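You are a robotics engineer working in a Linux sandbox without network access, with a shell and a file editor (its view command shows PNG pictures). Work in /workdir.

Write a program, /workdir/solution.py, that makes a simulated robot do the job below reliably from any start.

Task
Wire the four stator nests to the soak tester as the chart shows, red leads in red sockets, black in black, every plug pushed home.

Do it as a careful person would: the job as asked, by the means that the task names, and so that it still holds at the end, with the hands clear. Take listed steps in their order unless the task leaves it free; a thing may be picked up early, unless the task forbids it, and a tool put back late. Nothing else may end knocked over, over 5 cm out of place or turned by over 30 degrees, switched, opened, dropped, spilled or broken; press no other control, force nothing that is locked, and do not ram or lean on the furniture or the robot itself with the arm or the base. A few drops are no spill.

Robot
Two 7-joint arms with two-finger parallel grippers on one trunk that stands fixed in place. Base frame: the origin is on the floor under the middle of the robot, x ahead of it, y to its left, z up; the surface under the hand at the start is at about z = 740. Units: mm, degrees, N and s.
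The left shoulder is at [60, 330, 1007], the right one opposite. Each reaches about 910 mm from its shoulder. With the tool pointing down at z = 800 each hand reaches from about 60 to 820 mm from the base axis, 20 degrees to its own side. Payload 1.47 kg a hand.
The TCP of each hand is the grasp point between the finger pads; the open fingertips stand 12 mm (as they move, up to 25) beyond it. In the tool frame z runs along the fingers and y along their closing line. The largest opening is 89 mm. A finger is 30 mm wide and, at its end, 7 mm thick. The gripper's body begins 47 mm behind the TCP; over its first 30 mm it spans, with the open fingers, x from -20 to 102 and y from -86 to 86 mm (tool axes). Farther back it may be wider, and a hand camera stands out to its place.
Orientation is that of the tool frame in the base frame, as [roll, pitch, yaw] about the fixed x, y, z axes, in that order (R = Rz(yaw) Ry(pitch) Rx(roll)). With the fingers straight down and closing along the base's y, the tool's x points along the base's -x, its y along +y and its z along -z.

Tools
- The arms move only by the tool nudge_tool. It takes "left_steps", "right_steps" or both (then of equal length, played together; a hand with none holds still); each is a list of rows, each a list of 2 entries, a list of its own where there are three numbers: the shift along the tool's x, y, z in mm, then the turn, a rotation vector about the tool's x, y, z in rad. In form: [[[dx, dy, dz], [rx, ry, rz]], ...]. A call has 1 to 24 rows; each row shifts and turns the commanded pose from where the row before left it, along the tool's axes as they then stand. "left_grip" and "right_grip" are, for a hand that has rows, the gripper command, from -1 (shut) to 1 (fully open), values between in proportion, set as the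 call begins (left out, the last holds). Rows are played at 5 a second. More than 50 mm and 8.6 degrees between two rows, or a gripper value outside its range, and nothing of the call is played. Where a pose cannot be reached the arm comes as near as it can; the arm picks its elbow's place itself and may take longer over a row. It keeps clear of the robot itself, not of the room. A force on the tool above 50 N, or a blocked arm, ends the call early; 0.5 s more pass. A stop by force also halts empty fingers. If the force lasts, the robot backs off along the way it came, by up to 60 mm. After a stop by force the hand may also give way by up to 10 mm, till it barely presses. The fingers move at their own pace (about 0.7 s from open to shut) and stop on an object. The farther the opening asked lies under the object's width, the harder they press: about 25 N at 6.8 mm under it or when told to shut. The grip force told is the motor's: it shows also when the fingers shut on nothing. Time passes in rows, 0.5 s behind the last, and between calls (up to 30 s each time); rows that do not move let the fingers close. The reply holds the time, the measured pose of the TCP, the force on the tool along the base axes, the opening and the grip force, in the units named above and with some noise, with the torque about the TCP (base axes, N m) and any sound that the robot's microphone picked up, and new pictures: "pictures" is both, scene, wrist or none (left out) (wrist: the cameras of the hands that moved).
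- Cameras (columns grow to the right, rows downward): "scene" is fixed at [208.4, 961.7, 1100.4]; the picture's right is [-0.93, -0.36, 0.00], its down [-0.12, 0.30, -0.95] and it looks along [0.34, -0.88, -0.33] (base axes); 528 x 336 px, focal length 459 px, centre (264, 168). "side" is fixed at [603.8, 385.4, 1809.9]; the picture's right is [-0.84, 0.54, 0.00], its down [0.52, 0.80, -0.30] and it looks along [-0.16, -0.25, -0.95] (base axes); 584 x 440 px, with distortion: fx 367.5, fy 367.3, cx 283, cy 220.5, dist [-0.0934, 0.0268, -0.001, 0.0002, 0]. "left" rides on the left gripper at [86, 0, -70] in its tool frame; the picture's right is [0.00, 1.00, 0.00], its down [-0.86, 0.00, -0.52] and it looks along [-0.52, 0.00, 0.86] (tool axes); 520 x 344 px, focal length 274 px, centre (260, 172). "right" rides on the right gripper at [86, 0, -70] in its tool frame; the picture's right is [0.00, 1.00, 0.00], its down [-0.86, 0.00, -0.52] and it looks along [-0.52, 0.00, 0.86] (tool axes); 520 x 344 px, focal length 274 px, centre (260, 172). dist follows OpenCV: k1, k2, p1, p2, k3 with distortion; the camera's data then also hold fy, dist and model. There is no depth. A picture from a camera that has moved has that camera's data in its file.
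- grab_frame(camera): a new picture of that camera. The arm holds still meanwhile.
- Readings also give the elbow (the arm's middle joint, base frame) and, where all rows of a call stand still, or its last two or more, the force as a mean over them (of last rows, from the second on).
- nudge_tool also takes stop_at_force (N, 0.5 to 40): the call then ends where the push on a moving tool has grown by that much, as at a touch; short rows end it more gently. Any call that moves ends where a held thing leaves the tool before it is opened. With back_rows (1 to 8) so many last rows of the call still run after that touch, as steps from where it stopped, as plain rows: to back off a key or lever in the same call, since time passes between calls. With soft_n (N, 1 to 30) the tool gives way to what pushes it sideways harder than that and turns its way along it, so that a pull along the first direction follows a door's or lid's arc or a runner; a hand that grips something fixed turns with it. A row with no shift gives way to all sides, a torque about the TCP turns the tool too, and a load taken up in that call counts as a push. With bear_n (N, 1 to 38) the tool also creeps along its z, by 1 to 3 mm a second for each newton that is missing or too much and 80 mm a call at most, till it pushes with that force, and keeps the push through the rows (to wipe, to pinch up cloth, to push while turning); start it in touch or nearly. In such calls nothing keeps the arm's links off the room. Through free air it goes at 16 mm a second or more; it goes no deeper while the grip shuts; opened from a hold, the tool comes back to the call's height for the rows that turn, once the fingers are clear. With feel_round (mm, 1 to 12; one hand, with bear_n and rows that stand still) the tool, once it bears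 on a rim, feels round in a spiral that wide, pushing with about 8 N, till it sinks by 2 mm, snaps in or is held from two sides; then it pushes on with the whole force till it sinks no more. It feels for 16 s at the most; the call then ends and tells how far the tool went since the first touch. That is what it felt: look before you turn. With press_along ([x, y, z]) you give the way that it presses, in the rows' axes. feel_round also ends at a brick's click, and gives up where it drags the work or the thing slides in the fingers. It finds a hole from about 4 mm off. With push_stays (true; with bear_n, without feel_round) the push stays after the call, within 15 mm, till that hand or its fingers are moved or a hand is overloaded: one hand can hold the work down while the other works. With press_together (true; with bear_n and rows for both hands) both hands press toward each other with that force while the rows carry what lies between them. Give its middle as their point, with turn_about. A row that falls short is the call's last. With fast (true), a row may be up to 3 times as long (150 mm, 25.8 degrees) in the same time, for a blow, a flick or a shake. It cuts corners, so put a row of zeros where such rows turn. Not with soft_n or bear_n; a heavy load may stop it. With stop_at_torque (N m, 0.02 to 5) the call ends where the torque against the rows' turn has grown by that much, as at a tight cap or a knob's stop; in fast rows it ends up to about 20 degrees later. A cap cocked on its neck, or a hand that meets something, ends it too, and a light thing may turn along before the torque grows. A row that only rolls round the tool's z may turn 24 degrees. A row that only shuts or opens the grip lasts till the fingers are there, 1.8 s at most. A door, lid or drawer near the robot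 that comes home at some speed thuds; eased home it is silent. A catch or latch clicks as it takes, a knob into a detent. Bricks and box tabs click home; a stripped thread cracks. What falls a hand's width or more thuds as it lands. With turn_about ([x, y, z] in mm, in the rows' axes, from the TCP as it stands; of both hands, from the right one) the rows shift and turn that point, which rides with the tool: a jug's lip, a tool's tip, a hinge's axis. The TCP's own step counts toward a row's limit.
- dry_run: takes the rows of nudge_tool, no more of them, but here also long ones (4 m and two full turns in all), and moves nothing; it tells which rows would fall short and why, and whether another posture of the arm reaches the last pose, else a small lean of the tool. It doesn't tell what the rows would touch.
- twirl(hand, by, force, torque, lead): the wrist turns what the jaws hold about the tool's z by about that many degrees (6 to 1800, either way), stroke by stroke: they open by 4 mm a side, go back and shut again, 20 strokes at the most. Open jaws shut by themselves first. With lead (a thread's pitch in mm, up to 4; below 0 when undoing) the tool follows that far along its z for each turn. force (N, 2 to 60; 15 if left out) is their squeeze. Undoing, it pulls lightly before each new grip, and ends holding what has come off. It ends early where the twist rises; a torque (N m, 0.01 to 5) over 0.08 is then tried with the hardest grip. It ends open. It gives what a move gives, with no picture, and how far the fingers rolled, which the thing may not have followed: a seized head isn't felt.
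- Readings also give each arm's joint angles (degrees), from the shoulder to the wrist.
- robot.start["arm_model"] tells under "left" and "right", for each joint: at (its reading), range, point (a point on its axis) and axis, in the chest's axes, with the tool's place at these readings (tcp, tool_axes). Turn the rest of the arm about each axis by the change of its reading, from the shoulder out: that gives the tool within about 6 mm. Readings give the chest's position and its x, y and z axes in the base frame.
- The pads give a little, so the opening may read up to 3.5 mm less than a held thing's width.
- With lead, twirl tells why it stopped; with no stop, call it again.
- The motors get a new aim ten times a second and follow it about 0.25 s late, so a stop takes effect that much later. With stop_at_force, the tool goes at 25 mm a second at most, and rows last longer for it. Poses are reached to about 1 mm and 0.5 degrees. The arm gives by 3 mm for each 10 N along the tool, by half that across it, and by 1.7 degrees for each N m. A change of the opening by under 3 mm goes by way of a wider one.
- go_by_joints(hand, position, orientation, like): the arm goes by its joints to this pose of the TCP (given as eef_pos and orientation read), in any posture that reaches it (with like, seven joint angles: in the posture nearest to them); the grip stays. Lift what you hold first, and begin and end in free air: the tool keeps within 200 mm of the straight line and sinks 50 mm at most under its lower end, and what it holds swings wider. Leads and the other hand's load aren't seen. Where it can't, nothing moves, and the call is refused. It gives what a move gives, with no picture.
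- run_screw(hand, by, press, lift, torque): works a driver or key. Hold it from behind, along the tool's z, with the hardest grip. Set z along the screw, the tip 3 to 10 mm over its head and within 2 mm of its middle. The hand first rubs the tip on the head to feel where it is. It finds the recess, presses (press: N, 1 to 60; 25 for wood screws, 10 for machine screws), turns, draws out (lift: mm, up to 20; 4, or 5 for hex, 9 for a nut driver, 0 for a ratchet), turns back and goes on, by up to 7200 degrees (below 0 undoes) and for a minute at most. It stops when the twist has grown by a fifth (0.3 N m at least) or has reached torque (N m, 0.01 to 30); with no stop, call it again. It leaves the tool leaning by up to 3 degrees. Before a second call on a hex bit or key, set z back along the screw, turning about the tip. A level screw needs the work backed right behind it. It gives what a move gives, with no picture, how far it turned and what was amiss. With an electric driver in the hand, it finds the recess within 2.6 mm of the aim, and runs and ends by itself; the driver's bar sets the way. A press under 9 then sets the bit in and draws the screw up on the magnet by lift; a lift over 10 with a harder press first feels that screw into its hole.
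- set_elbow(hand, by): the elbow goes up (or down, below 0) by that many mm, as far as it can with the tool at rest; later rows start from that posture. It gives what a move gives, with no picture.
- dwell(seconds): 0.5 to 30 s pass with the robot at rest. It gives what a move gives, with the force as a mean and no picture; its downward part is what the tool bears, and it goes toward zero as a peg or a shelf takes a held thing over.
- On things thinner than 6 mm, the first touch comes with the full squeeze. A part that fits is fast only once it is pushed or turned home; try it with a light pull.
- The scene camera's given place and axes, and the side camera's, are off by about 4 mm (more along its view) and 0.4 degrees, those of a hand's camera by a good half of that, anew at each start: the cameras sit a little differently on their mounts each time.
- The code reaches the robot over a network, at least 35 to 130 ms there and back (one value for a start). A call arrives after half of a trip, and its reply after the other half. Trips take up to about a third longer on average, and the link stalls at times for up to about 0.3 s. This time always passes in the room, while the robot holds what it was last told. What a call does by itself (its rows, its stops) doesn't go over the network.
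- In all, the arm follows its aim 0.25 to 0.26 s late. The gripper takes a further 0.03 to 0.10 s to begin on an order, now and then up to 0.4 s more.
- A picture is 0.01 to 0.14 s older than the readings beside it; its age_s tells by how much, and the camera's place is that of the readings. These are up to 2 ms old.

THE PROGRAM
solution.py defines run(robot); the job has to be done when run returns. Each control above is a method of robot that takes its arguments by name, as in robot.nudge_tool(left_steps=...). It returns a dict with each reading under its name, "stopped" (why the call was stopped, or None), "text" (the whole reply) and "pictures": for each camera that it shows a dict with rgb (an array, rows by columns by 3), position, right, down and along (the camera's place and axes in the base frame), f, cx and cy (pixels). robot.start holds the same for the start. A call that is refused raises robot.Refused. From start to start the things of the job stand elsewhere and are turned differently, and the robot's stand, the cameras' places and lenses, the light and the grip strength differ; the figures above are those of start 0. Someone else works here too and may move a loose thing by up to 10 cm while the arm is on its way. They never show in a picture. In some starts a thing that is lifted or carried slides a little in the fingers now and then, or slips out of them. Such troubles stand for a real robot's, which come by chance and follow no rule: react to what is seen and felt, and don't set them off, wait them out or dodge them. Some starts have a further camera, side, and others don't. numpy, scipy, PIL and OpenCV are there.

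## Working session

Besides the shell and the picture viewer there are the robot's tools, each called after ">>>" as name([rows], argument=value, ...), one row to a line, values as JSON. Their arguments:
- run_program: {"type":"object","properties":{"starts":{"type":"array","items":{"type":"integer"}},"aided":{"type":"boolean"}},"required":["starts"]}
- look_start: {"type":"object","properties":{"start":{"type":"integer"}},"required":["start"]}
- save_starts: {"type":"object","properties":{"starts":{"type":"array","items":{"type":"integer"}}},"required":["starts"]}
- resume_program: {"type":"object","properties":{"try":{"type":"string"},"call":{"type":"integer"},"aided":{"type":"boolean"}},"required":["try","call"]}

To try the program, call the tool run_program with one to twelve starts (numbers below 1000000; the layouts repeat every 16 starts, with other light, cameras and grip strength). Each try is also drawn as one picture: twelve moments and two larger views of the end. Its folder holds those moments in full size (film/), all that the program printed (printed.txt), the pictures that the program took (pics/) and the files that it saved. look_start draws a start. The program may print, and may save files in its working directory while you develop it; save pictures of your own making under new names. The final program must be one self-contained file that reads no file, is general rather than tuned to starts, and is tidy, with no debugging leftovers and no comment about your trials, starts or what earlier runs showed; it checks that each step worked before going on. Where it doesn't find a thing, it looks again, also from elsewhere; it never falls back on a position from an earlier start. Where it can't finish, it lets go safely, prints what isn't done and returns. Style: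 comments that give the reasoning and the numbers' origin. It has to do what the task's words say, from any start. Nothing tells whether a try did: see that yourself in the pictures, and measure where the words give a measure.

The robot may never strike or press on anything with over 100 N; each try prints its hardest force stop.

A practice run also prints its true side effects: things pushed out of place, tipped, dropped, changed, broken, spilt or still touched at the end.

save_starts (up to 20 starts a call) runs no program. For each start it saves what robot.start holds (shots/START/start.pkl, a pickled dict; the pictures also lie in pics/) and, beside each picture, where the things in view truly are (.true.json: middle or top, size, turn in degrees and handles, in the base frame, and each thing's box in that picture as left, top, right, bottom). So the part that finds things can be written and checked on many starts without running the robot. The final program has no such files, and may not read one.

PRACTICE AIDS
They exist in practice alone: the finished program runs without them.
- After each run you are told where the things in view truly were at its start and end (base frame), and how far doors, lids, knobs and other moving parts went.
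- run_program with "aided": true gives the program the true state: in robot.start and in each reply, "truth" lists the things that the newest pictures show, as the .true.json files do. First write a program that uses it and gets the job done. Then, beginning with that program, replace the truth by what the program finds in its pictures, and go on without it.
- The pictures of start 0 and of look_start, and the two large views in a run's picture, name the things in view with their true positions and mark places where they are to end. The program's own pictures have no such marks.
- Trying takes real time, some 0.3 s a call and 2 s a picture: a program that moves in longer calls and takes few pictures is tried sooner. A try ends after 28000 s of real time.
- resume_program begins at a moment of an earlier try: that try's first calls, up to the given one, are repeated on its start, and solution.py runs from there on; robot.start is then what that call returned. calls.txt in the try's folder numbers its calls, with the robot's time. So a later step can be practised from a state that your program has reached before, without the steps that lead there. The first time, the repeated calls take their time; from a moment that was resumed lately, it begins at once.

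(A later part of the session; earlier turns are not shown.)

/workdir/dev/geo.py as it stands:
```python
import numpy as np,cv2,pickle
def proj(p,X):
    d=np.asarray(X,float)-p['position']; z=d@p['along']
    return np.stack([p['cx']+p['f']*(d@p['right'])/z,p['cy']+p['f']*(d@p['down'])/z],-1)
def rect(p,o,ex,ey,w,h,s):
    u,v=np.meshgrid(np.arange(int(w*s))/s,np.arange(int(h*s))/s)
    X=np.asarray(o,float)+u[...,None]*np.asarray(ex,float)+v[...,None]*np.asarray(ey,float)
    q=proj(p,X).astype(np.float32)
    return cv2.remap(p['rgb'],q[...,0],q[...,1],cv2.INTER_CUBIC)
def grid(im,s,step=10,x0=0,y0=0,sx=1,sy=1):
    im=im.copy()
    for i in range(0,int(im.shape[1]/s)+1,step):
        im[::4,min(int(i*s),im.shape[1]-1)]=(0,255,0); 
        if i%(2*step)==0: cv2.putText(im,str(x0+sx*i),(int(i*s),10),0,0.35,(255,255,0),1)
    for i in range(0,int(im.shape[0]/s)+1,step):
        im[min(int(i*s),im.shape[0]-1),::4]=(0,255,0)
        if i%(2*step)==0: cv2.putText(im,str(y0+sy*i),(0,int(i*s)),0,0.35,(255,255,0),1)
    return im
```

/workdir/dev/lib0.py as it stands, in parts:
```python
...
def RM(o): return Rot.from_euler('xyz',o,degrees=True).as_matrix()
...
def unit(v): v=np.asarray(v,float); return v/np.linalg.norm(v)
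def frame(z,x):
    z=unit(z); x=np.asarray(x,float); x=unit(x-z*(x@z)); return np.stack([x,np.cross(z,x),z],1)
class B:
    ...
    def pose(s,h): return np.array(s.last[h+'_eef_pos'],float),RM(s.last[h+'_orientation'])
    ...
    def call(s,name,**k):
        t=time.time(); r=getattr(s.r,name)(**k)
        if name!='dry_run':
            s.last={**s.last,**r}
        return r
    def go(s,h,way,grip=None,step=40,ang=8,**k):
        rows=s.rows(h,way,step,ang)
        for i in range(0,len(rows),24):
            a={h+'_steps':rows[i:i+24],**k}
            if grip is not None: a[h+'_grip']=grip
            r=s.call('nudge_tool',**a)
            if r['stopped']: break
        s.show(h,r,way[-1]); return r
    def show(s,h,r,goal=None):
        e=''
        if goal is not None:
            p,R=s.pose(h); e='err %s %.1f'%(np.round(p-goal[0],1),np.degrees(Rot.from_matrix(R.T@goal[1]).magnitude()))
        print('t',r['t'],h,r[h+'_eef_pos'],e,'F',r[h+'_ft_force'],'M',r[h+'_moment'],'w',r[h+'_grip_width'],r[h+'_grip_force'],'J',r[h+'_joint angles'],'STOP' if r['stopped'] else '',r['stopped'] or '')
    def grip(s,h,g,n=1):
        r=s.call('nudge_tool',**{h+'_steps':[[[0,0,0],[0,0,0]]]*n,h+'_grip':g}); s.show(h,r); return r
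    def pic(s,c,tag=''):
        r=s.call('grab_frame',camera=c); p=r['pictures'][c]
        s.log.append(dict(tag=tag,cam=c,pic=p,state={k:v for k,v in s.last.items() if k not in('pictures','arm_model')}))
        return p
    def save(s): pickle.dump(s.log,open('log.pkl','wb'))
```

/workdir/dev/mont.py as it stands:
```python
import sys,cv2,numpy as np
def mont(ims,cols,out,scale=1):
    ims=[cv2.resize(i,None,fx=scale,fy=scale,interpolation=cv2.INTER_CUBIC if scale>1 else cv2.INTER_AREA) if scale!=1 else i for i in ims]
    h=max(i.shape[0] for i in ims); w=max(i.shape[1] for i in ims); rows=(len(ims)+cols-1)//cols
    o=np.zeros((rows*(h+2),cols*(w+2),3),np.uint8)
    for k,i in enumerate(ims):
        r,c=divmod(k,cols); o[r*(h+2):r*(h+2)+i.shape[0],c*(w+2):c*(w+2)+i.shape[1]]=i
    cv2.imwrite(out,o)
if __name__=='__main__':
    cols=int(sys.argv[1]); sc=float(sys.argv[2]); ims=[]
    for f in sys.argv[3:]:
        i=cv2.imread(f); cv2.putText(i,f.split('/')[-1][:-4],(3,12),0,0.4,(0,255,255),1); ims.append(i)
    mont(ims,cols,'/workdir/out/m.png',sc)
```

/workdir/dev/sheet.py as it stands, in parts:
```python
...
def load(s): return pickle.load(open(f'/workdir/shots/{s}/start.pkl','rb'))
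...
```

View /workdir/out/m.png

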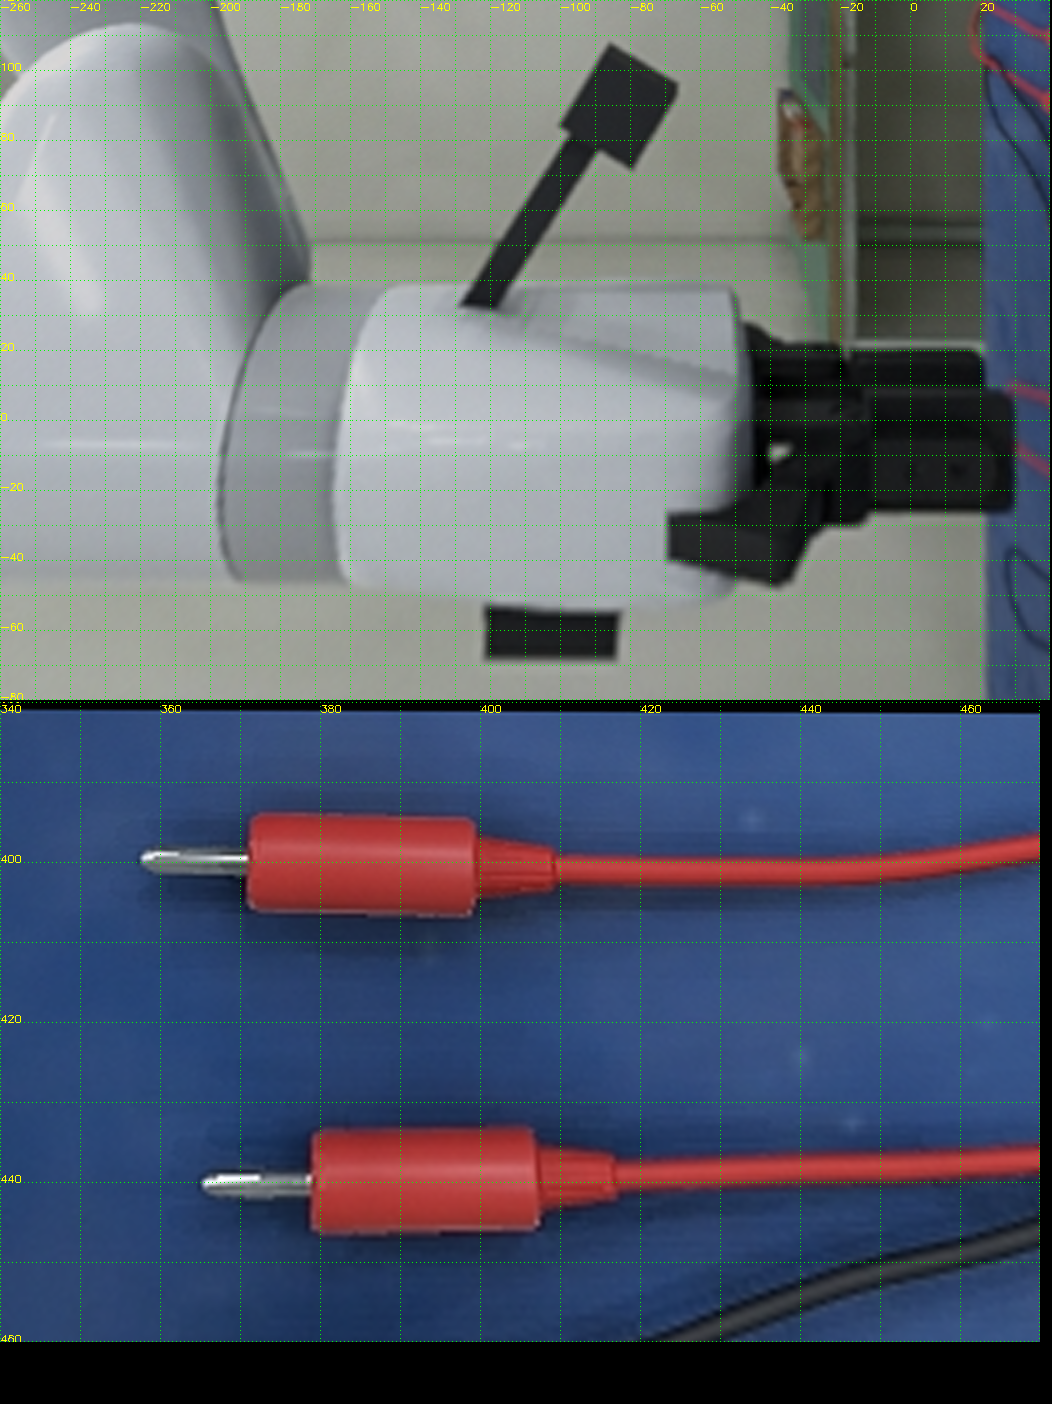

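```bash
cd /workdir; python3 - <<'E'
import sys,json,glob; sys.path.insert(0,'dev')
from geo import *; from lib0 import *; from mont import mont
L=pickle.load(open('runs/002_start0/log.pkl','rb'))
def ray(p,u,v): return unit(p['along']+p['right']*(u-p['cx'])/p['f']+p['down']*(v-p['cy'])/p['f'])
def tri(obs):
    A=np.zeros((3,3)); b=np.zeros(3)
    for p,u,v in obs:
        d=ray(p,u,v); M=np.eye(3)-np.outer(d,d); A+=M; b+=M@p['position']
    return np.linalg.solve(A,b)
S=pickle.load(open('shots/0/start.pkl','rb'))['pictures']
a,b,c=L[0]['pic'],L[1]['pic'],L[2]['pic']
print(tri([(a,52/1.5,341/1.5),(b,(1210-783)/1.5-7.3,207/1.5),(c,425/1.5,(772-519)/1.5),(S['left'],302,124)]))
print(tri([(b,(1070-794)/1.5,206/1.5),(c,259/1.5,(772-519)/1.5),(S['left'],259.5,124)]))
print(tri([(b,(1200-794)/1.5,420/1.5),(c,415/1.5,(998-519)/1.5),(S['left'],295.5,203)]))
P=[]
for s in range(16):
    T=json.load(open(f'shots/{s}/pics/000_left.true.json'))['things']
    print(s,[tuple(int(v) for v in t['centre'][:2]) for t in T if 'plug' in t['name']])
ims=[]
for s in [0,9]:
    S=pickle.load(open(f'shots/{s}/start.pkl','rb'))['pictures']
    ims.append(grid(rect(S['right'],[850,200,740],[0,-1,0],[-1,0,0],850,600,1),1,50,200,850,-1,-1)[...,::-1])
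mont(ims,2,'out/m.png')
E
```

```text
[504.91191438 238.81970092 767.82172329]
[505.41320071 190.11026771 766.35761402]
[615.71204071 238.29474745 769.85857415]
0 [(400, 386), (440, 394), (403, -192), (441, -182), (508, -215), (545, -205), (477, 377), (514, 387), (599, 333), (635, 322)]
1 [(505, 354), (540, 341), (502, -256), (534, -232), (590, -232), (630, -238), (600, 380), (636, 388), (702, 346), (739, 349)]
2 [(472, 270), (507, 255), (473, -329), (510, -325), (574, -330), (612, -328), (575, 265), (612, 258), (661, 260), (698, 256)]
3 [(344, 374), (382, 369), (364, -169), (400, -179), (454, -215), (491, -209), (445, 395), (479, 378), (562, 363), (601, 369)]
4 [(424, 378), (462, 375), (418, -208), (451, -227), (495, -210), (533, -216), (510, 355), (548, 357), (585, 380), (623, 379)]
5 [(505, 319), (543, 316), (516, -203), (554, -204), (592, -217), (631, -218), (604, 338), (642, 343), (678, 347), (716, 342)]
6 [(479, 413), (515, 401), (473, -161), (510, -171), (550, -172), (588, -174), (573, 370), (610, 366), (658, 370), (695, 369)]
7 [(413, 225), (445, 245), (418, -322), (455, -329), (497, -292), (534, -302), (496, 263), (534, 264), (607, 278), (641, 260)]
8 [(396, 384), (430, 369), (419, -137), (457, -138), (513, -197), (548, -182), (515, 377), (553, 382), (596, 402), (634, 408)]
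9 [(385, 352), (422, 360), (371, -218), (408, -211), (463, -243), (500, -237), (472, 384), (510, 385), (541, 316), (576, 331)]
10 [(399, 374), (432, 357), (418, -214), (456, -219), (508, -234), (546, -239), (491, 334), (528, 342), (585, 365), (620, 379)]
11 [(459, 376), (496, 386), (468, -196), (506, -195), (564, -182), (600, -192), (563, 335), (601, 331), (645, 352), (682, 346)]
12 [(407, 362), (445, 367), (392, -198), (430, -201), (517, -217), (555, -226), (481, 367), (519, 375), (565, 332), (602, 339)]
13 [(462, 363), (500, 361), (460, -246), (495, -231), (568, -227), (604, -237), (575, 357), (613, 359), (658, 355), (696, 356)]
14 [(399, 305), (434, 299), (403, -261), (436, -243), (480, -284), (537, -298), (522, 268), (553, 290), (614, 279), (652, 280)]
15 [(400, 372), (436, 385), (428, -240), (465, -245), (504, -209), (542, -208), (517, 317), (553, 330), (559, 414), (602, 403)]
```

View /workdir/out/m.png

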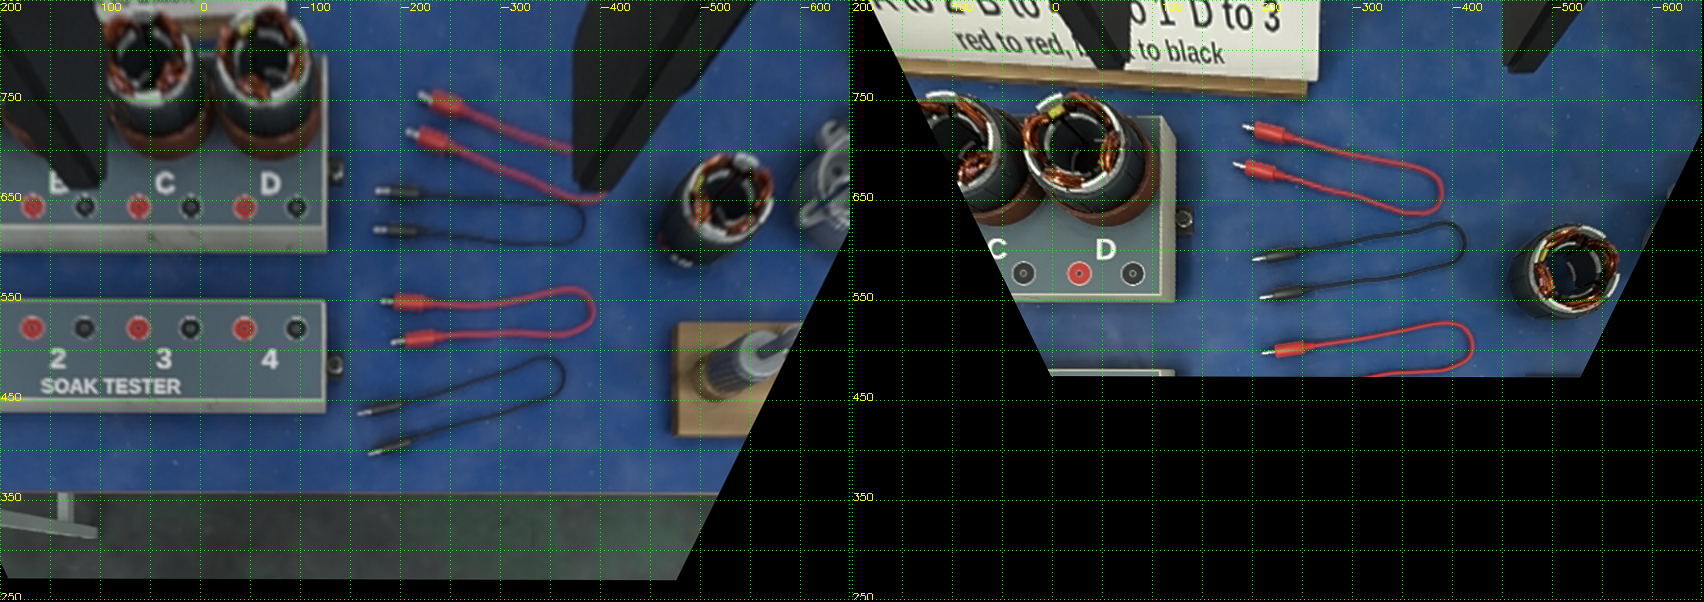

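```bash
cd /workdir; cat > dev/kin.py <<'E'
import numpy as np,pickle
from lib0 import *
class Kin:
    def __init__(s,m,chest=(0,0,1007)):
        s.at=np.radians(m['at']); s.lo,s.hi=np.radians(np.array(m['range'])).T
        s.pt=np.array(m['point'])+chest; s.ax=np.array([unit(a) for a in m['axis']])
        s.tcp=np.array(m['tcp'])+chest; s.R0=np.array(m['tool_axes']).T
        s.K=np.array([[[0,-a[2],a[1]],[a[2],0,-a[0]],[-a[1],a[0],0]] for a in s.ax]); s.K2=s.K@s.K
    def fk(s,q):
        R=np.eye(3); t=np.zeros(3); P=np.zeros((7,3)); A=np.zeros((7,3)); d=q-s.at
        Rs=np.eye(3)+np.sin(d)[:,None,None]*s.K+(1-np.cos(d))[:,None,None]*s.K2
        for i in range(7):
            P[i]=R@s.pt[i]+t; A[i]=R@s.ax[i]
            t=t+R@(s.pt[i]-Rs[i]@s.pt[i]); R=R@Rs[i]
        return R@s.tcp+t,R@s.R0,P,A
    def ik(s,p,R,q,it=60,m=np.radians(3)):
        q=q.copy()
        for _ in range(it):
            x,Q,P,A=s.fk(q); e=np.r_[(p-x)/300,Rot.from_matrix(R@Q.T).as_rotvec()]
            if np.abs(e).max()<1e-3: return q,True
            J=np.vstack([np.cross(A,x-P).T/300,A.T])
            dq=J.T@np.linalg.solve(J@J.T+1e-3*np.eye(6),e); dq*=min(1,0.3/np.abs(dq).max())
            q=np.clip(q+dq,s.lo+m,s.hi-m)
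        return q,False
E
python3 - <<'E'
import sys,json,glob; sys.path.insert(0,'dev')
from geo import *; from kin import *; from mont import mont
S=pickle.load(open('shots/0/start.pkl','rb'))
K=Kin(S['arm_model']['left'])
L=pickle.load(open('runs/002_start0/log.pkl','rb'))
for e in L:
    st=e['state']; x,Q,P,A=K.fk(np.radians(st['left_joint angles'])); print(np.round(x-st['left_eef_pos'],1),np.round(np.degrees(Rot.from_matrix(Q.T@RM(st['left_orientation'])).as_rotvec()),2),np.round(P[3]-st['left_elbow']))
def graspR(yaw,a):
    p=np.array([np.cos(np.radians(yaw)),np.sin(np.radians(yaw)),0]); a=np.radians(a)
    return frame(np.sin(a)*p+[0,0,-np.cos(a)],[0,0,1])
q0=np.radians(S['left_joint angles'])
for y in [200,380]:
  for a in [60,45]:
    for yaw in [-120,-105,-90,-75,-60,-30]:
        q=np.radians([60,20,-40,100,-50,70,-80]); best=None
        for x in range(450,900,10):
            q2,ok=K.ik(np.array([x,y,767.]),graspR(yaw,a),q)
            if not ok: break
            q=q2; best=x
            if x==450: qa=q
        print(y,a,yaw,best,np.round(np.degrees(qa)),np.round(np.degrees(q)))
ims=[]
for s in [1,5,6,13,11,2]:
    S=pickle.load(open(f'shots/{s}/start.pkl','rb'))['pictures']
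    ims.append(grid(rect(S['side'],[1000,650,740],[0,-1,0],[-1,0,0],1300,700,.6),.6,100,650,1000,-1,-1)[...,::-1])
mont(ims,2,'out/m.png')
E
```

```text
[-0.3  0.1 -0.3] [ 0.01 -0.02 -0.01] [ 2. -1. -4.]
[-0.1  0.6 -0.2] [ 0.02 -0.04 -0.  ] [-0. -0.  0.]
[-0.2 -0.5  0.1] [ 0.03 -0.05  0.  ] [ 1. -1.  1.]
[ 0.1 -0.   0.4] [ 0.02  0.03 -0.03] [-1.  0.  1.]
[-0.1  0.4 -0.3] [ 0.04 -0.02  0.03] [ 3.  2. -0.]
[-0.1  0.4 -0.3] [ 0.04 -0.02  0.03] [ 3.  2. -0.]
200 60 -120 650 [  17.   40.  -25.  112.   57.   90. -163.] [   0.   79.  -18.   38.   62.  108. -135.]
200 60 -105 710 [  20.   36.  -29.  123.   68.   84. -162.] [  -2.   84.  -20.   30.   73.  100. -123.]
200 60 -90 760 [  25.   31.  -34.  133.   81.   79. -161.] [   2.   81.  -26.   39.   86.   90. -119.]
200 60 -75 820 [  36.   28.  -43.  143.   97.   76. -161.] [   5.   86.  -36.   31.  101.   79. -109.]
200 60 -60 870 [  57.   31.  -58.  152.  117.   78. -157.] [  6.  94. -52.  21. 119.  66. -96.]
200 60 -30 890 [ 137.  -62. -138.  163.  -15.  -73.  -53.] [ 164.  -86. -131.   58.  -10.   -2.  -50.]
200 45 -120 680 [  25.   30.  -27.  121.   53.   73. -158.] [   5.   74.  -20.   40.   55.   98. -133.]
200 45 -105 730 [  28.   26.  -30.  129.   64.   67. -154.] [   3.   79.  -22.   32.   63.   92. -120.]
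200 45 -90 770 [  32.   22.  -33.  137.   76.   60. -151.] [   6.   77.  -27.   39.   73.   82. -114.]
200 45 -75 820 [  41.   18.  -39.  144.   90.   53. -150.] [   7.   83.  -34.   30.   83.   74. -100.]
200 45 -60 860 [  55.   16.  -48.  150.  108.   47. -148.] [  9.  88. -44.  24.  93.  64. -86.]
200 45 -30 800 [ 50.  40. -44. 160. -33. -67.  23.] [ 10.  78. -36.  40. -97. -43. 110.]
380 60 -120 610 [  -0.   49.  -31.   98.   45.  102. -172.] [ -17.   83.  -20.   28.   54.  120. -143.]
380 60 -105 660 [   4.   47.  -39.  107.   57.  100. -170.] [ -16.   84.  -26.   30.   69.  113. -133.]
380 60 -90 720 [   7.   44.  -44.  118.   67.   97. -168.] [ -16.   87.  -30.   26.   82.  104. -123.]
380 60 -75 780 [  14.   43.  -51.  128.   80.   96. -166.] [ -12.   87.  -37.   28.   96.   92. -115.]
380 60 -60 840 [  79.  -50. -117.  145.   33.   28. -134.] [ 155.  -92. -136.   25.   18.   61.  -97.]
380 60 -30 890 [  73.  -67. -128.  162.  -30.  -22.  -76.] [ 146.  -89. -120.   56.  -10.   13.  -67.]
380 45 -120 650 [  13.   40.  -39.  110.   45.   87. -172.] [  -9.   77.  -27.   36.   53.  109. -145.]
380 45 -105 690 [  14.   37.  -43.  118.   54.   84. -167.] [  -9.   77.  -30.   37.   63.  103. -134.]
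380 45 -90 740 [  18.   34.  -48.  126.   64.   80. -162.] [  -9.   80.  -33.   32.   73.   95. -122.]
380 45 -75 790 [  25.   33.  -55.  134.   75.   76. -158.] [  -8.   84.  -39.   28.   85.   86. -109.]
380 45 -60 830 [  89.  -32. -116.  147.   44.   24. -132.] [ 155.  -79. -149.   40.   17.   55.  -90.]
380 45 -30 890 [  82.  -47. -117.  164.  -10.  -21.  -69.] [ 158.  -80. -145.   46.    2.   26.  -56.]
```

View /workdir/out/m.png

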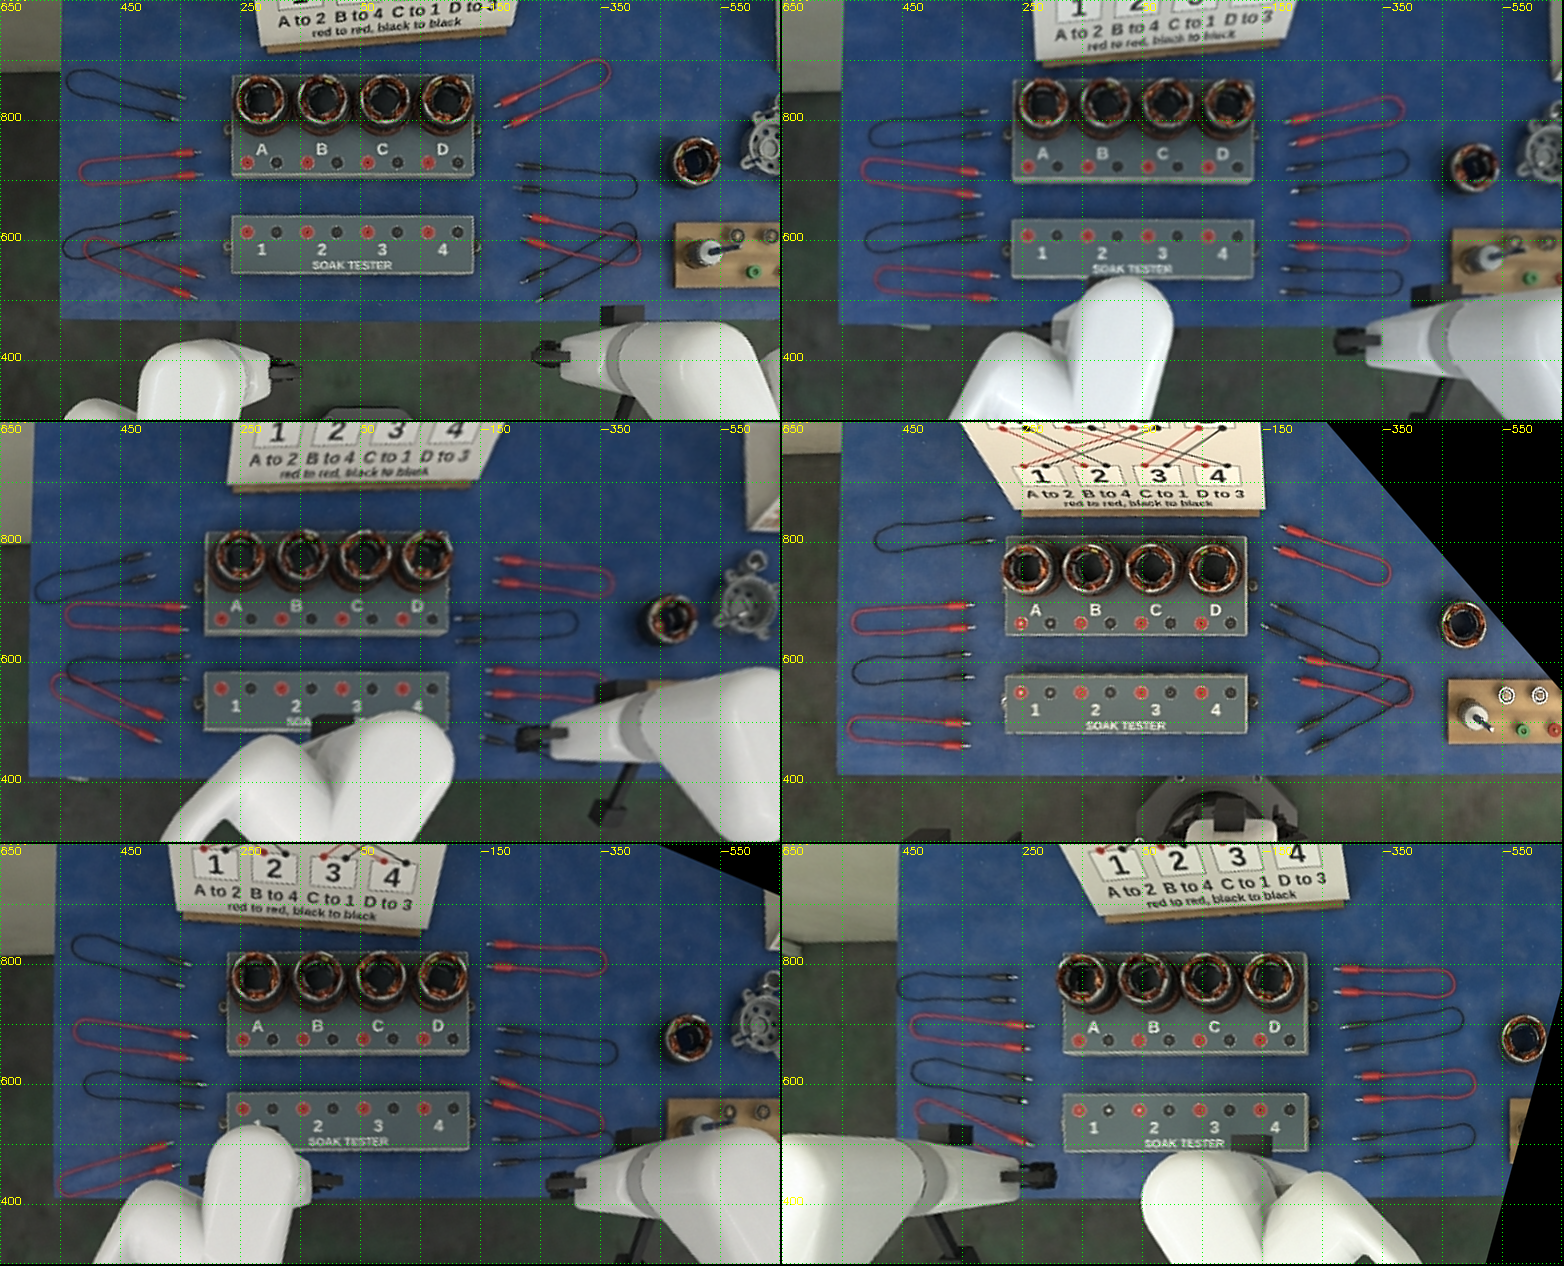

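```bash
cd /workdir; cat > dev/e2.py <<'E'
def graspR(yaw,a):
    p=np.array([np.cos(np.radians(yaw)),np.sin(np.radians(yaw)),0]); a=np.radians(a)
    return frame(np.sin(a)*p+[0,0,-np.cos(a)],[0,0,1]),p
def G(w): return w/89*2-1
def run(robot):
    b=B(robot); t0=time.time(); h='left'; Z=np.array([0,0,1.])
    R,p=graspR(-107,60); apex=np.array([-15,0,25.])
    c=np.array([635,322,740.5])-4*p
    T=c-R@apex
    b.go(h,[(T+Z*60,R)],grip=G(30))
    for i in range(2): b.grip(h,G(30))
    b.pic(h,'pre')
    b.go(h,[(T+Z*10,R)])
    b.grip(h,G(30))
    b.go(h,[(T+Z*10,R)])
    b.pic(h,'pre2')
    b.go(h,[(T-Z*5,R)],stop_at_force=3,step=2)
    b.grip(h,G(30),3)
    b.call('nudge_tool',left_steps=[[(R.T@Z*0.7).tolist(),[0,0,0]]]); b.show(h,b.last)
    b.grip(h,-1,4)
    b.pic(h,'held')
    b.go(h,[(T+Z*60,R)])
    b.pic(h,'lift'); b.pic('side')
    Ri=frame([0.5,0,-0.866],[-1,0,0])
    tip=apex+np.array([np.cos(np.radians(60)),0,np.sin(np.radians(60))])*32+np.array([np.sin(np.radians(60)),0,-0.5])*5.5
    S=np.array([615.5,238.5,767])
    b.go(h,[(S+Z*50-Ri@tip,Ri)]); b.pic(h,'over'); b.pic('side'); b.pic('scene')
    b.go(h,[(S+Z*5-Ri@tip,Ri)]); b.go(h,[(S+Z*5-Ri@tip,Ri)]); b.pic(h,'over')
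    print(b.last['truth'])
    print('real',time.time()-t0)
    b.save()
E
cat dev/lib0.py dev/e2.py > solution.py
```

```text
(no output)
```

>>> run_program(starts=[0])

```text
start 0: the program crashed; ended at 20 s after 23 calls; force stops 0; side effects: soak red lead2 b is still touched; picture: runs/003_start0/film.png
truly, at the start (base frame, mm): red lead middle [416.0, 498.0, 744.0]; red plug middle [400.0, 386.0, 746.0], turned 178.0 degrees; red plug middle [440.0, 394.0, 746.0], turned -180.0 degrees; black lead middle [454.0, -290.0, 743.0]; black plug middle [403.0, -192.0, 746.0], turned 13.0 degrees; black plug middle [441.0, -182.0, 746.0], turned -159.0 degrees; red lead middle [534.0, -317.0, 743.0]; red plug middle [508.0, -215.0, 746.0], turned -151.0 degrees; red plug middle [545.0, -205.0, 746.0], turned -6.0 degrees; black lead middle [465.0, 485.0, 744.0]; black plug middle [477.0, 377.0, 746.0], turned 16.0 degrees; black plug middle [514.0, 387.0, 746.0], turned 17.0 degrees; red lead middle [650.0, 430.0, 743.0]; red plug middle [599.0, 333.0, 746.0], turned -12.0 degrees; red plug middle [635.0, 322.0, 746.0], turned 98.0 degrees; black lead middle [629.0, -307.0, 743.0]
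truly, at the end (base frame, mm): red lead middle [416.0, 498.0, 744.0]; red plug middle [400.0, 386.0, 746.0], turned 178.0 degrees; red plug middle [440.0, 394.0, 746.0], turned -180.0 degrees; black lead middle [454.0, -290.0, 743.0]; black plug middle [403.0, -192.0, 746.0], turned 13.0 degrees; black plug middle [441.0, -182.0, 746.0], turned -159.0 degrees; red lead middle [534.0, -317.0, 743.0]; red plug middle [508.0, -215.0, 746.0], turned -151.0 degrees; red plug middle [545.0, -205.0, 746.0], turned -6.0 degrees; black lead middle [465.0, 485.0, 744.0]; black plug middle [477.0, 377.0, 746.0], turned 16.0 degrees; black plug middle [514.0, 387.0, 746.0], turned 17.0 degrees; red lead middle [685.0, 268.0, 799.0]; red plug middle [591.0, 323.0, 746.0], turned 76.0 degrees; red plug middle [615.0, 238.0, 801.0], turned -177.0 degrees; black lead middle [629.0, -307.0, 743.0]
138.8]  
t 3.8 left [639.9, 339.4, 826.4]  F [-0.2, 0.2, -0.2] M [0.01, -0.02, 0.0] w 30.3 0.1 J [-10.2, 63.0, -18.4, 57.6, 58.8, 107.5, -139.0]  
t 4.6 left [639.9, 339.5, 826.5]  F [0.1, -0.6, 0.4] M [0.04, 0.01, -0.03] w 30.3 0.0 J [-10.2, 63.0, -18.4, 57.6, 58.8, 107.5, -139.0]  
t 5.6 left [641.0, 340.8, 774.6] err [ 0.7  1.4 -1.4] 0.2 F [0.2, 0.2, 1.0] M [-0.02, -0.05, -0.01] w 30.3 0.1 J [-10.0, 69.6, -19.5, 54.2, 60.6, 105.8, -141.3]  
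t 6.4 left [640.6, 340.7, 774.2]  F [-0.2, -0.5, -1.0] M [0.0, 0.02, -0.03] w 30.3 0.1 J [-9.9, 69.5, -19.5, 54.4, 60.6, 105.7, -141.4]  
t 7.2 left [640.3, 339.1, 776.2] err [-0.  -0.3  0.2] 0.4 F [-0.4, 0.4, 0.3] M [0.02, 0.01, -0.03] w 30.3 0.1 J [-10.0, 69.5, -19.4, 54.3, 60.6, 106.1, -140.8]  
t 9.5 left [640.1, 338.2, 765.3] err [-0.2 -1.2  4.3] 0.1 F [-0.5, 0.1, -0.3] M [-0.02, 0.02, 0.01] w 30.3 0.0 J [-9.9, 70.3, -19.1, 54.3, 60.5, 105.1, -141.6] STOP stopped in row 8 (left hand): the force on the tool changed by as much as was asked; the commanded pose now lies on the row's line, as far along as the tool got
t 10.7 left [640.0, 338.2, 765.4]  F [0.3, -0.3, 0.7] M [0.0, 0.0, -0.01] w 30.3 0.1 J [-9.9, 70.3, -19.1, 54.3, 60.5, 105.0, -141.6]  
t 11.5 left [640.1, 338.2, 766.4]  F [-0.2, -0.6, 0.2] M [0.03, -0.01, 0.0] w 30.3 0.0 J [-9.9, 70.1, -19.1, 54.4, 60.4, 105.1, -141.6]  
t 13.2 left [640.0, 338.1, 766.4]  F [-0.3, -0.1, 0.2] M [-0.02, 0.01, -0.01] w 12.6 24.8 J [-9.9, 70.1, -19.1, 54.4, 60.4, 105.1, -141.6]  
t 14.3 left [639.9, 338.5, 824.5] err [-0.4 -0.9 -1.5] 0.1 F [-0.2, -0.4, -0.6] M [-0.03, 0.02, 0.02] w 12.6 24.8 J [-9.9, 63.3, -18.8, 57.4, 59.1, 107.7, -138.9]  
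t 17.8 left [596.6, 240.1, 864.4] err [1.1 1.6 1.2] 0.5 F [0.5, 1.0, -0.6] M [-0.01, 0.01, 0.04] w 12.6 24.9 J [35.7, 11.5, -26.4, 136.5, -9.3, 3.5, -159.4]  
t 19.0 left [596.2, 238.8, 818.2] err [0.7 0.3 0. ] 0.3 F [-0.5, 0.1, -0.4] M [-0.01, 0.0, 0.04] w 12.6 24.8 J [28.8, 18.5, -20.2, 136.4, -13.9, -3.3, -155.0]  
t 19.8 left [595.2, 238.7, 818.5] err [-0.3  0.2  0.3] 0.3 F [0.0, 0.1, 0.6] M [-0.02, -0.02, -0.01] w 12.6 24.8 J [29.6, 18.3, -21.0, 136.6, -13.7, -3.3, -154.4]  
Traceback (most recent call last):
  File "solution.py", line 75, in run
    print(b.last['truth'])
          ~~~~~~^^^^^^^^^
KeyError: 'truth'
```

```bash
cd /workdir; python3 dev/mont.py 3 1 $(ls runs/003_start0/pics/*.png | grep -v 000_)
```

```text
(no output)
```

View /workdir/out/m.png

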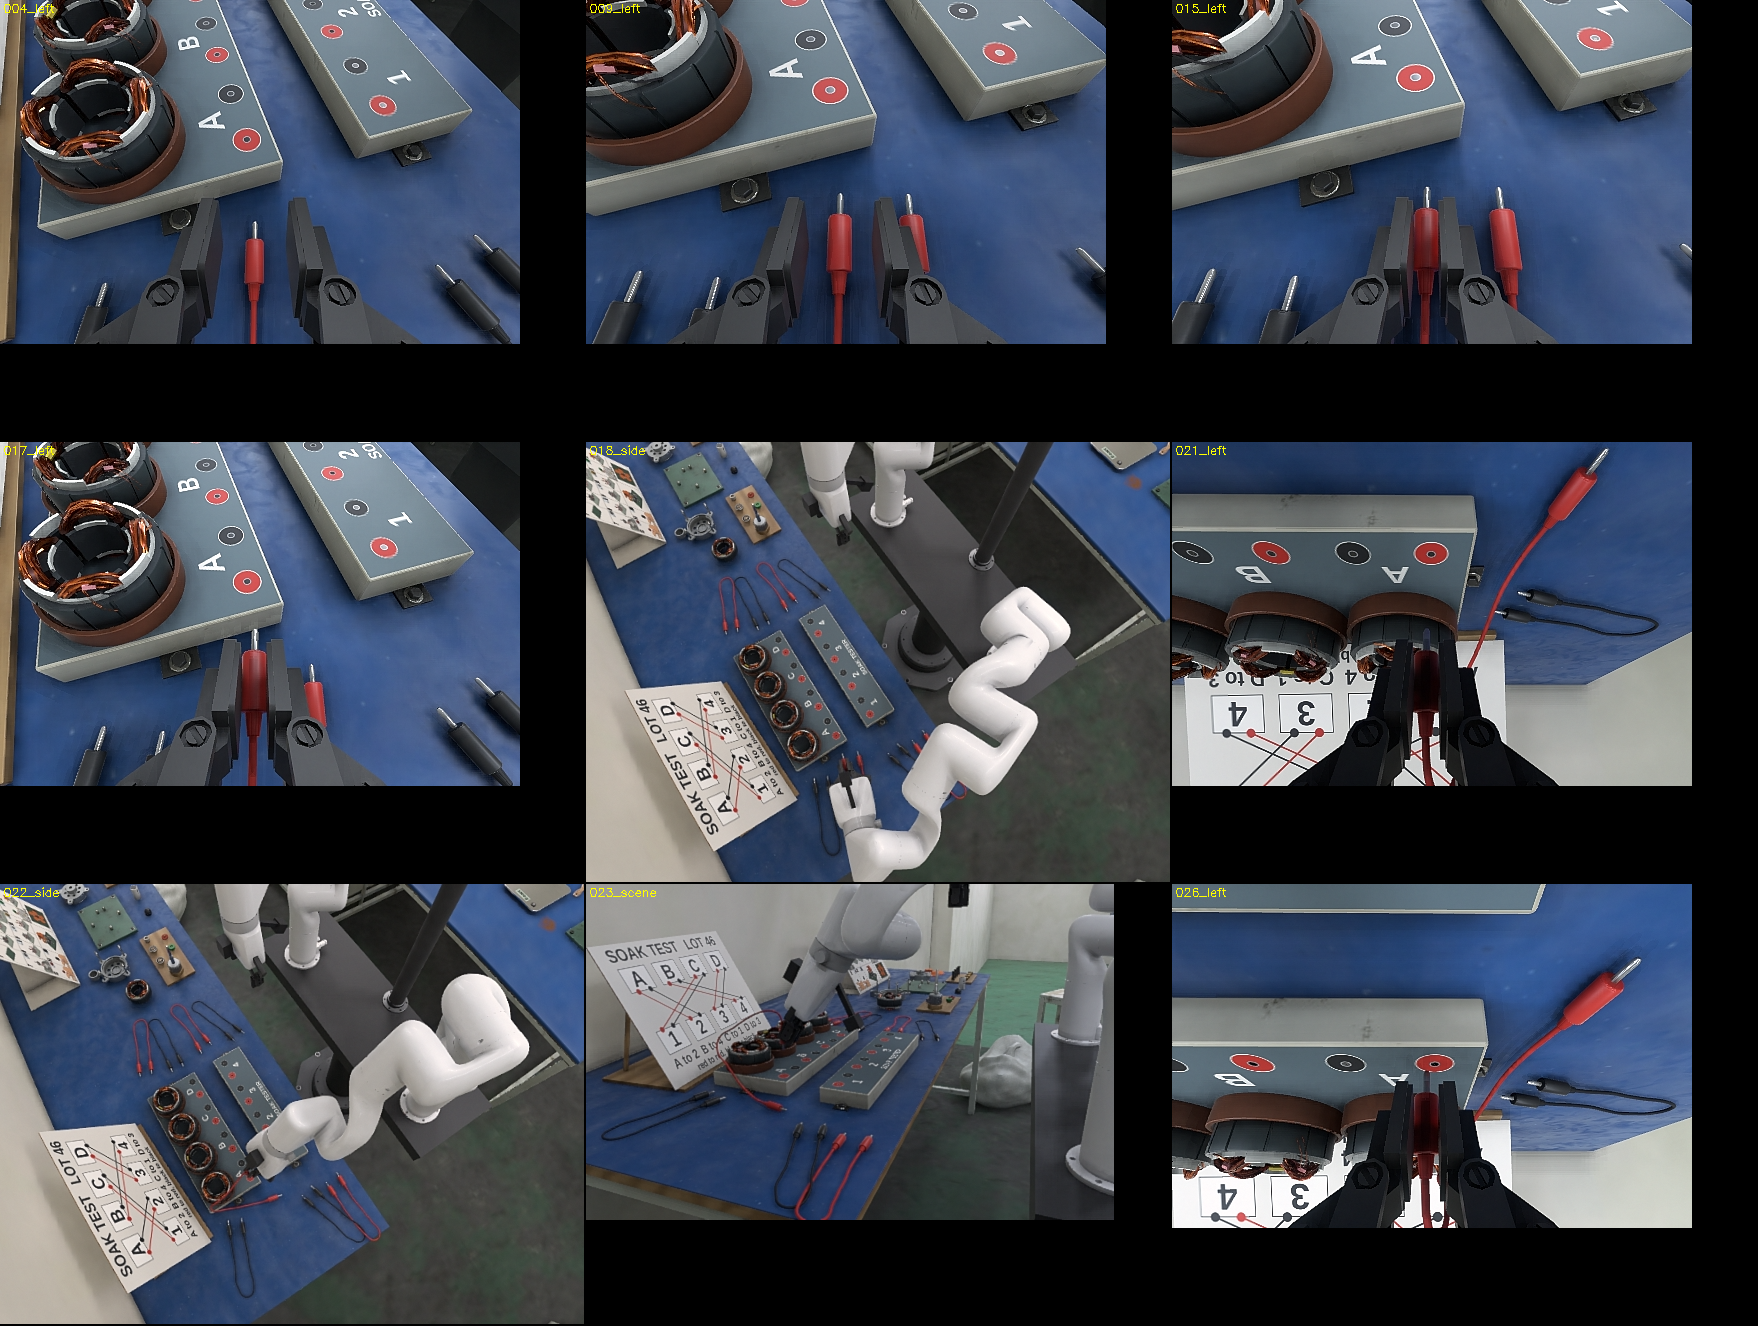

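```bash
cd /workdir; cat > dev/e3.py <<'E'
def G(w): return w/89*2-1
def run(robot):
    b=B(robot); t0=time.time(); h='left'; Z=np.array([0,0,1.])
    p,R=b.pose(h)
    for i in range(14):
        r=b.call('nudge_tool',left_steps=[[(R.T@Z*-2).tolist(),[0,0,0]]]+[[[0,0,0],[0,0,0]]]*2); b.show(h,r)
        if 'sound' in r['text']: print(r['text'])
        if i in(3,7): b.pic(h)
        if r[h+'_ft_force'][2]>22: break
    b.pic(h)
    b.grip(h,G(26),3)
    p,R=b.pose(h)
    b.go(h,[(p-R[:,2]*40,R)]); b.pic(h)
    b.go(h,[(p+[-130,60,170],frame([0,0,-1],[-1,0,0]))]); b.pic(h); b.pic('scene'); b.pic('side')
    b.save()
E
cat dev/lib0.py dev/e3.py > solution.py; tail -3 runs/003_start0/calls.txt
```

```text
21 19.0 s nudge_tool
22 19.8 s nudge_tool
23 19.9 s grab_frame
```

>>> resume_program(try="003_start0", call=23)

```text
start 0: the program ran to its end; ended at 42 s after 24 calls; force stops 0; side effects: none; picture: runs/004_start0/film.png
truly, at the start (base frame, mm): red lead middle [416.0, 498.0, 744.0]; red plug middle [400.0, 386.0, 746.0], turned 178.0 degrees; red plug middle [440.0, 394.0, 746.0], turned -180.0 degrees; black lead middle [454.0, -290.0, 743.0]; black plug middle [403.0, -192.0, 746.0], turned 13.0 degrees; black plug middle [441.0, -182.0, 746.0], turned -159.0 degrees; red lead middle [534.0, -317.0, 743.0]; red plug middle [508.0, -215.0, 746.0], turned -151.0 degrees; red plug middle [545.0, -205.0, 746.0], turned -6.0 degrees; black lead middle [465.0, 485.0, 744.0]; black plug middle [477.0, 377.0, 746.0], turned 16.0 degrees; black plug middle [514.0, 387.0, 746.0], turned 17.0 degrees; red lead middle [650.0, 430.0, 743.0]; red plug middle [599.0, 333.0, 746.0], turned -12.0 degrees; red plug middle [635.0, 322.0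, 746.0], turned 98.0 degrees; black lead middle [629.0, -307.0, 743.0]
truly, at the end (base frame, mm): red lead middle [416.0, 498.0, 744.0]; red plug middle [400.0, 386.0, 746.0], turned 178.0 degrees; red plug middle [440.0, 394.0, 746.0], turned -180.0 degrees; black lead middle [454.0, -290.0, 743.0]; black plug middle [403.0, -192.0, 746.0], turned 13.0 degrees; black plug middle [441.0, -182.0, 746.0], turned -159.0 degrees; red lead middle [534.0, -317.0, 743.0]; red plug middle [508.0, -215.0, 746.0], turned -151.0 degrees; red plug middle [545.0, -205.0, 746.0], turned -6.0 degrees; black lead middle [465.0, 485.0, 744.0]; black plug middle [477.0, 377.0, 746.0], turned 16.0 degrees; black plug middle [514.0, 387.0, 746.0], turned 17.0 degrees; red lead middle [697.0, 301.0, 760.0]; red plug middle [592.0, 328.0, 746.0], turned 77.0 degrees; red plug middle [616.0, 243.0, 776.0], turned 157.0 degrees; black lead middle [629.0, -307.0, 743.0]
t 21.1 left [595.3, 238.9, 817.6]  F [-0.4, -0.4, 0.4] M [-0.02, -0.01, -0.03] w 12.4 24.9 J [29.5, 18.5, -20.8, 136.6, -13.5, -3.5, -155.0]  
t 22.2 left [595.1, 238.5, 815.6]  F [0.0, -0.3, -0.3] M [0.0, -0.01, 0.01] w 12.4 24.9 J [29.6, 18.9, -20.9, 136.6, -13.5, -3.9, -154.9]  
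t 23.4 left [594.6, 238.5, 813.2]  F [-0.4, 0.2, 0.8] M [-0.04, -0.05, 0.0] w 12.4 24.6 J [29.7, 19.2, -21.0, 136.7, -13.5, -4.3, -154.7]  
t 24.6 left [595.0, 238.1, 813.1]  F [-1.8, 0.5, 2.8] M [0.04, 0.02, -0.01] w 12.4 25.2 J [30.1, 19.4, -21.4, 136.6, -13.5, -4.4, -154.5]  
t 25.8 left [595.6, 238.1, 813.0]  F [-2.9, 0.0, 6.3] M [0.03, -0.05, 0.03] w 12.4 25.2 J [30.0, 19.5, -21.3, 136.6, -13.6, -4.8, -154.5]  
t 27.0 left [596.5, 237.9, 812.6]  F [-2.1, 2.1, 9.4] M [0.03, -0.11, 0.03] w 12.4 24.8 J [30.4, 19.8, -21.7, 136.6, -13.6, -5.3, -154.3]  
t 28.2 left [597.8, 237.6, 812.2]  F [-1.3, 0.7, 10.8] M [0.05, -0.17, 0.01] w 12.4 24.8 J [30.6, 20.2, -21.9, 136.5, -13.6, -5.9, -154.1]  
t 29.4 left [598.8, 237.8, 811.6]  F [0.6, 2.3, 12.9] M [0.01, -0.2, -0.02] w 12.4 24.5 J [30.6, 20.4, -22.0, 136.4, -13.5, -6.3, -154.1]  
t 30.6 left [600.0, 237.4, 811.2]  F [1.3, 1.0, 13.9] M [0.06, -0.27, -0.01] w 12.4 24.9 J [30.7, 20.7, -22.1, 136.4, -13.5, -6.7, -154.0]  
t 32.0 left [600.3, 237.4, 810.9]  F [2.5, 2.7, 16.2] M [0.07, -0.33, -0.04] w 12.4 24.3 J [31.1, 21.0, -22.6, 136.5, -13.5, -7.3, -153.9]  
t 33.2 left [601.5, 237.1, 810.1]  F [3.5, 1.5, 17.7] M [0.05, -0.34, 0.06] w 12.4 24.6 J [30.9, 21.3, -22.3, 136.2, -13.5, -7.5, -153.8]  
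t 34.4 left [602.0, 237.1, 809.6]  F [4.3, 1.1, 17.4] M [0.06, -0.37, 0.01] w 12.4 25.2 J [30.9, 21.5, -22.4, 136.2, -13.4, -7.9, -153.8]  
t 35.6 left [603.2, 237.0, 807.7]  F [5.8, 1.3, 18.7] M [0.08, -0.43, 0.01] w 12.4 25.0 J [31.1, 22.1, -22.6, 136.1, -13.4, -8.4, -153.7]  
t 36.8 left [604.4, 237.4, 805.2]  F [7.8, 2.6, 17.6] M [0.01, -0.39, -0.01] w 12.4 24.5 J [30.5, 22.6, -22.1, 135.8, -13.4, -8.8, -153.7]  
t 39.0 left [604.1, 237.3, 805.7]  F [-0.2, 0.3, -0.6] M [0.01, 0.01, -0.01] w 26.4 0.3 J [30.7, 22.4, -22.3, 135.9, -13.7, -8.8, -153.4]  
t 40.0 left [574.7, 237.6, 824.2] err [ -8.1   0.1 -15.3] 2.2 F [0.3, -0.1, 0.1] M [-0.01, 0.03, 0.0] w 26.4 0.1 J [35.7, 15.1, -26.7, 140.8, -15.5, -4.1, -152.5]  
t 41.9 left [473.0, 296.9, 977.2] err [-1.1 -0.4  1.5] 0.2 F [-0.4, 0.2, 0.6] M [0.01, 0.01, 0.02] w 26.4 0.1 J [25.2, -11.5, -19.3, 126.8, -4.4, 64.2, -171.7]
```

```bash
cd /workdir; ls runs/004_start0/pics/*.png; python3 - <<'E'
import sys,glob; sys.path.insert(0,'dev')
from geo import *; from mont import mont
L=pickle.load(open('runs/004_start0/log.pkl','rb'))
ims=[cv2.resize(e['pic']['rgb'][140:310,170:340,::-1],None,fx=3,fy=3,interpolation=cv2.INTER_CUBIC) for e in L[:3]]+[e['pic']['rgb'][...,::-1] for e in L[3:6]]
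mont(ims,3,'out/m.png')
E
```

```text
runs/004_start0/pics/027_left.png
runs/004_start0/pics/033_left.png
runs/004_start0/pics/039_left.png
runs/004_start0/pics/047_left.png
runs/004_start0/pics/050_left.png
runs/004_start0/pics/053_left.png
runs/004_start0/pics/054_scene.png
runs/004_start0/pics/055_side.png
```

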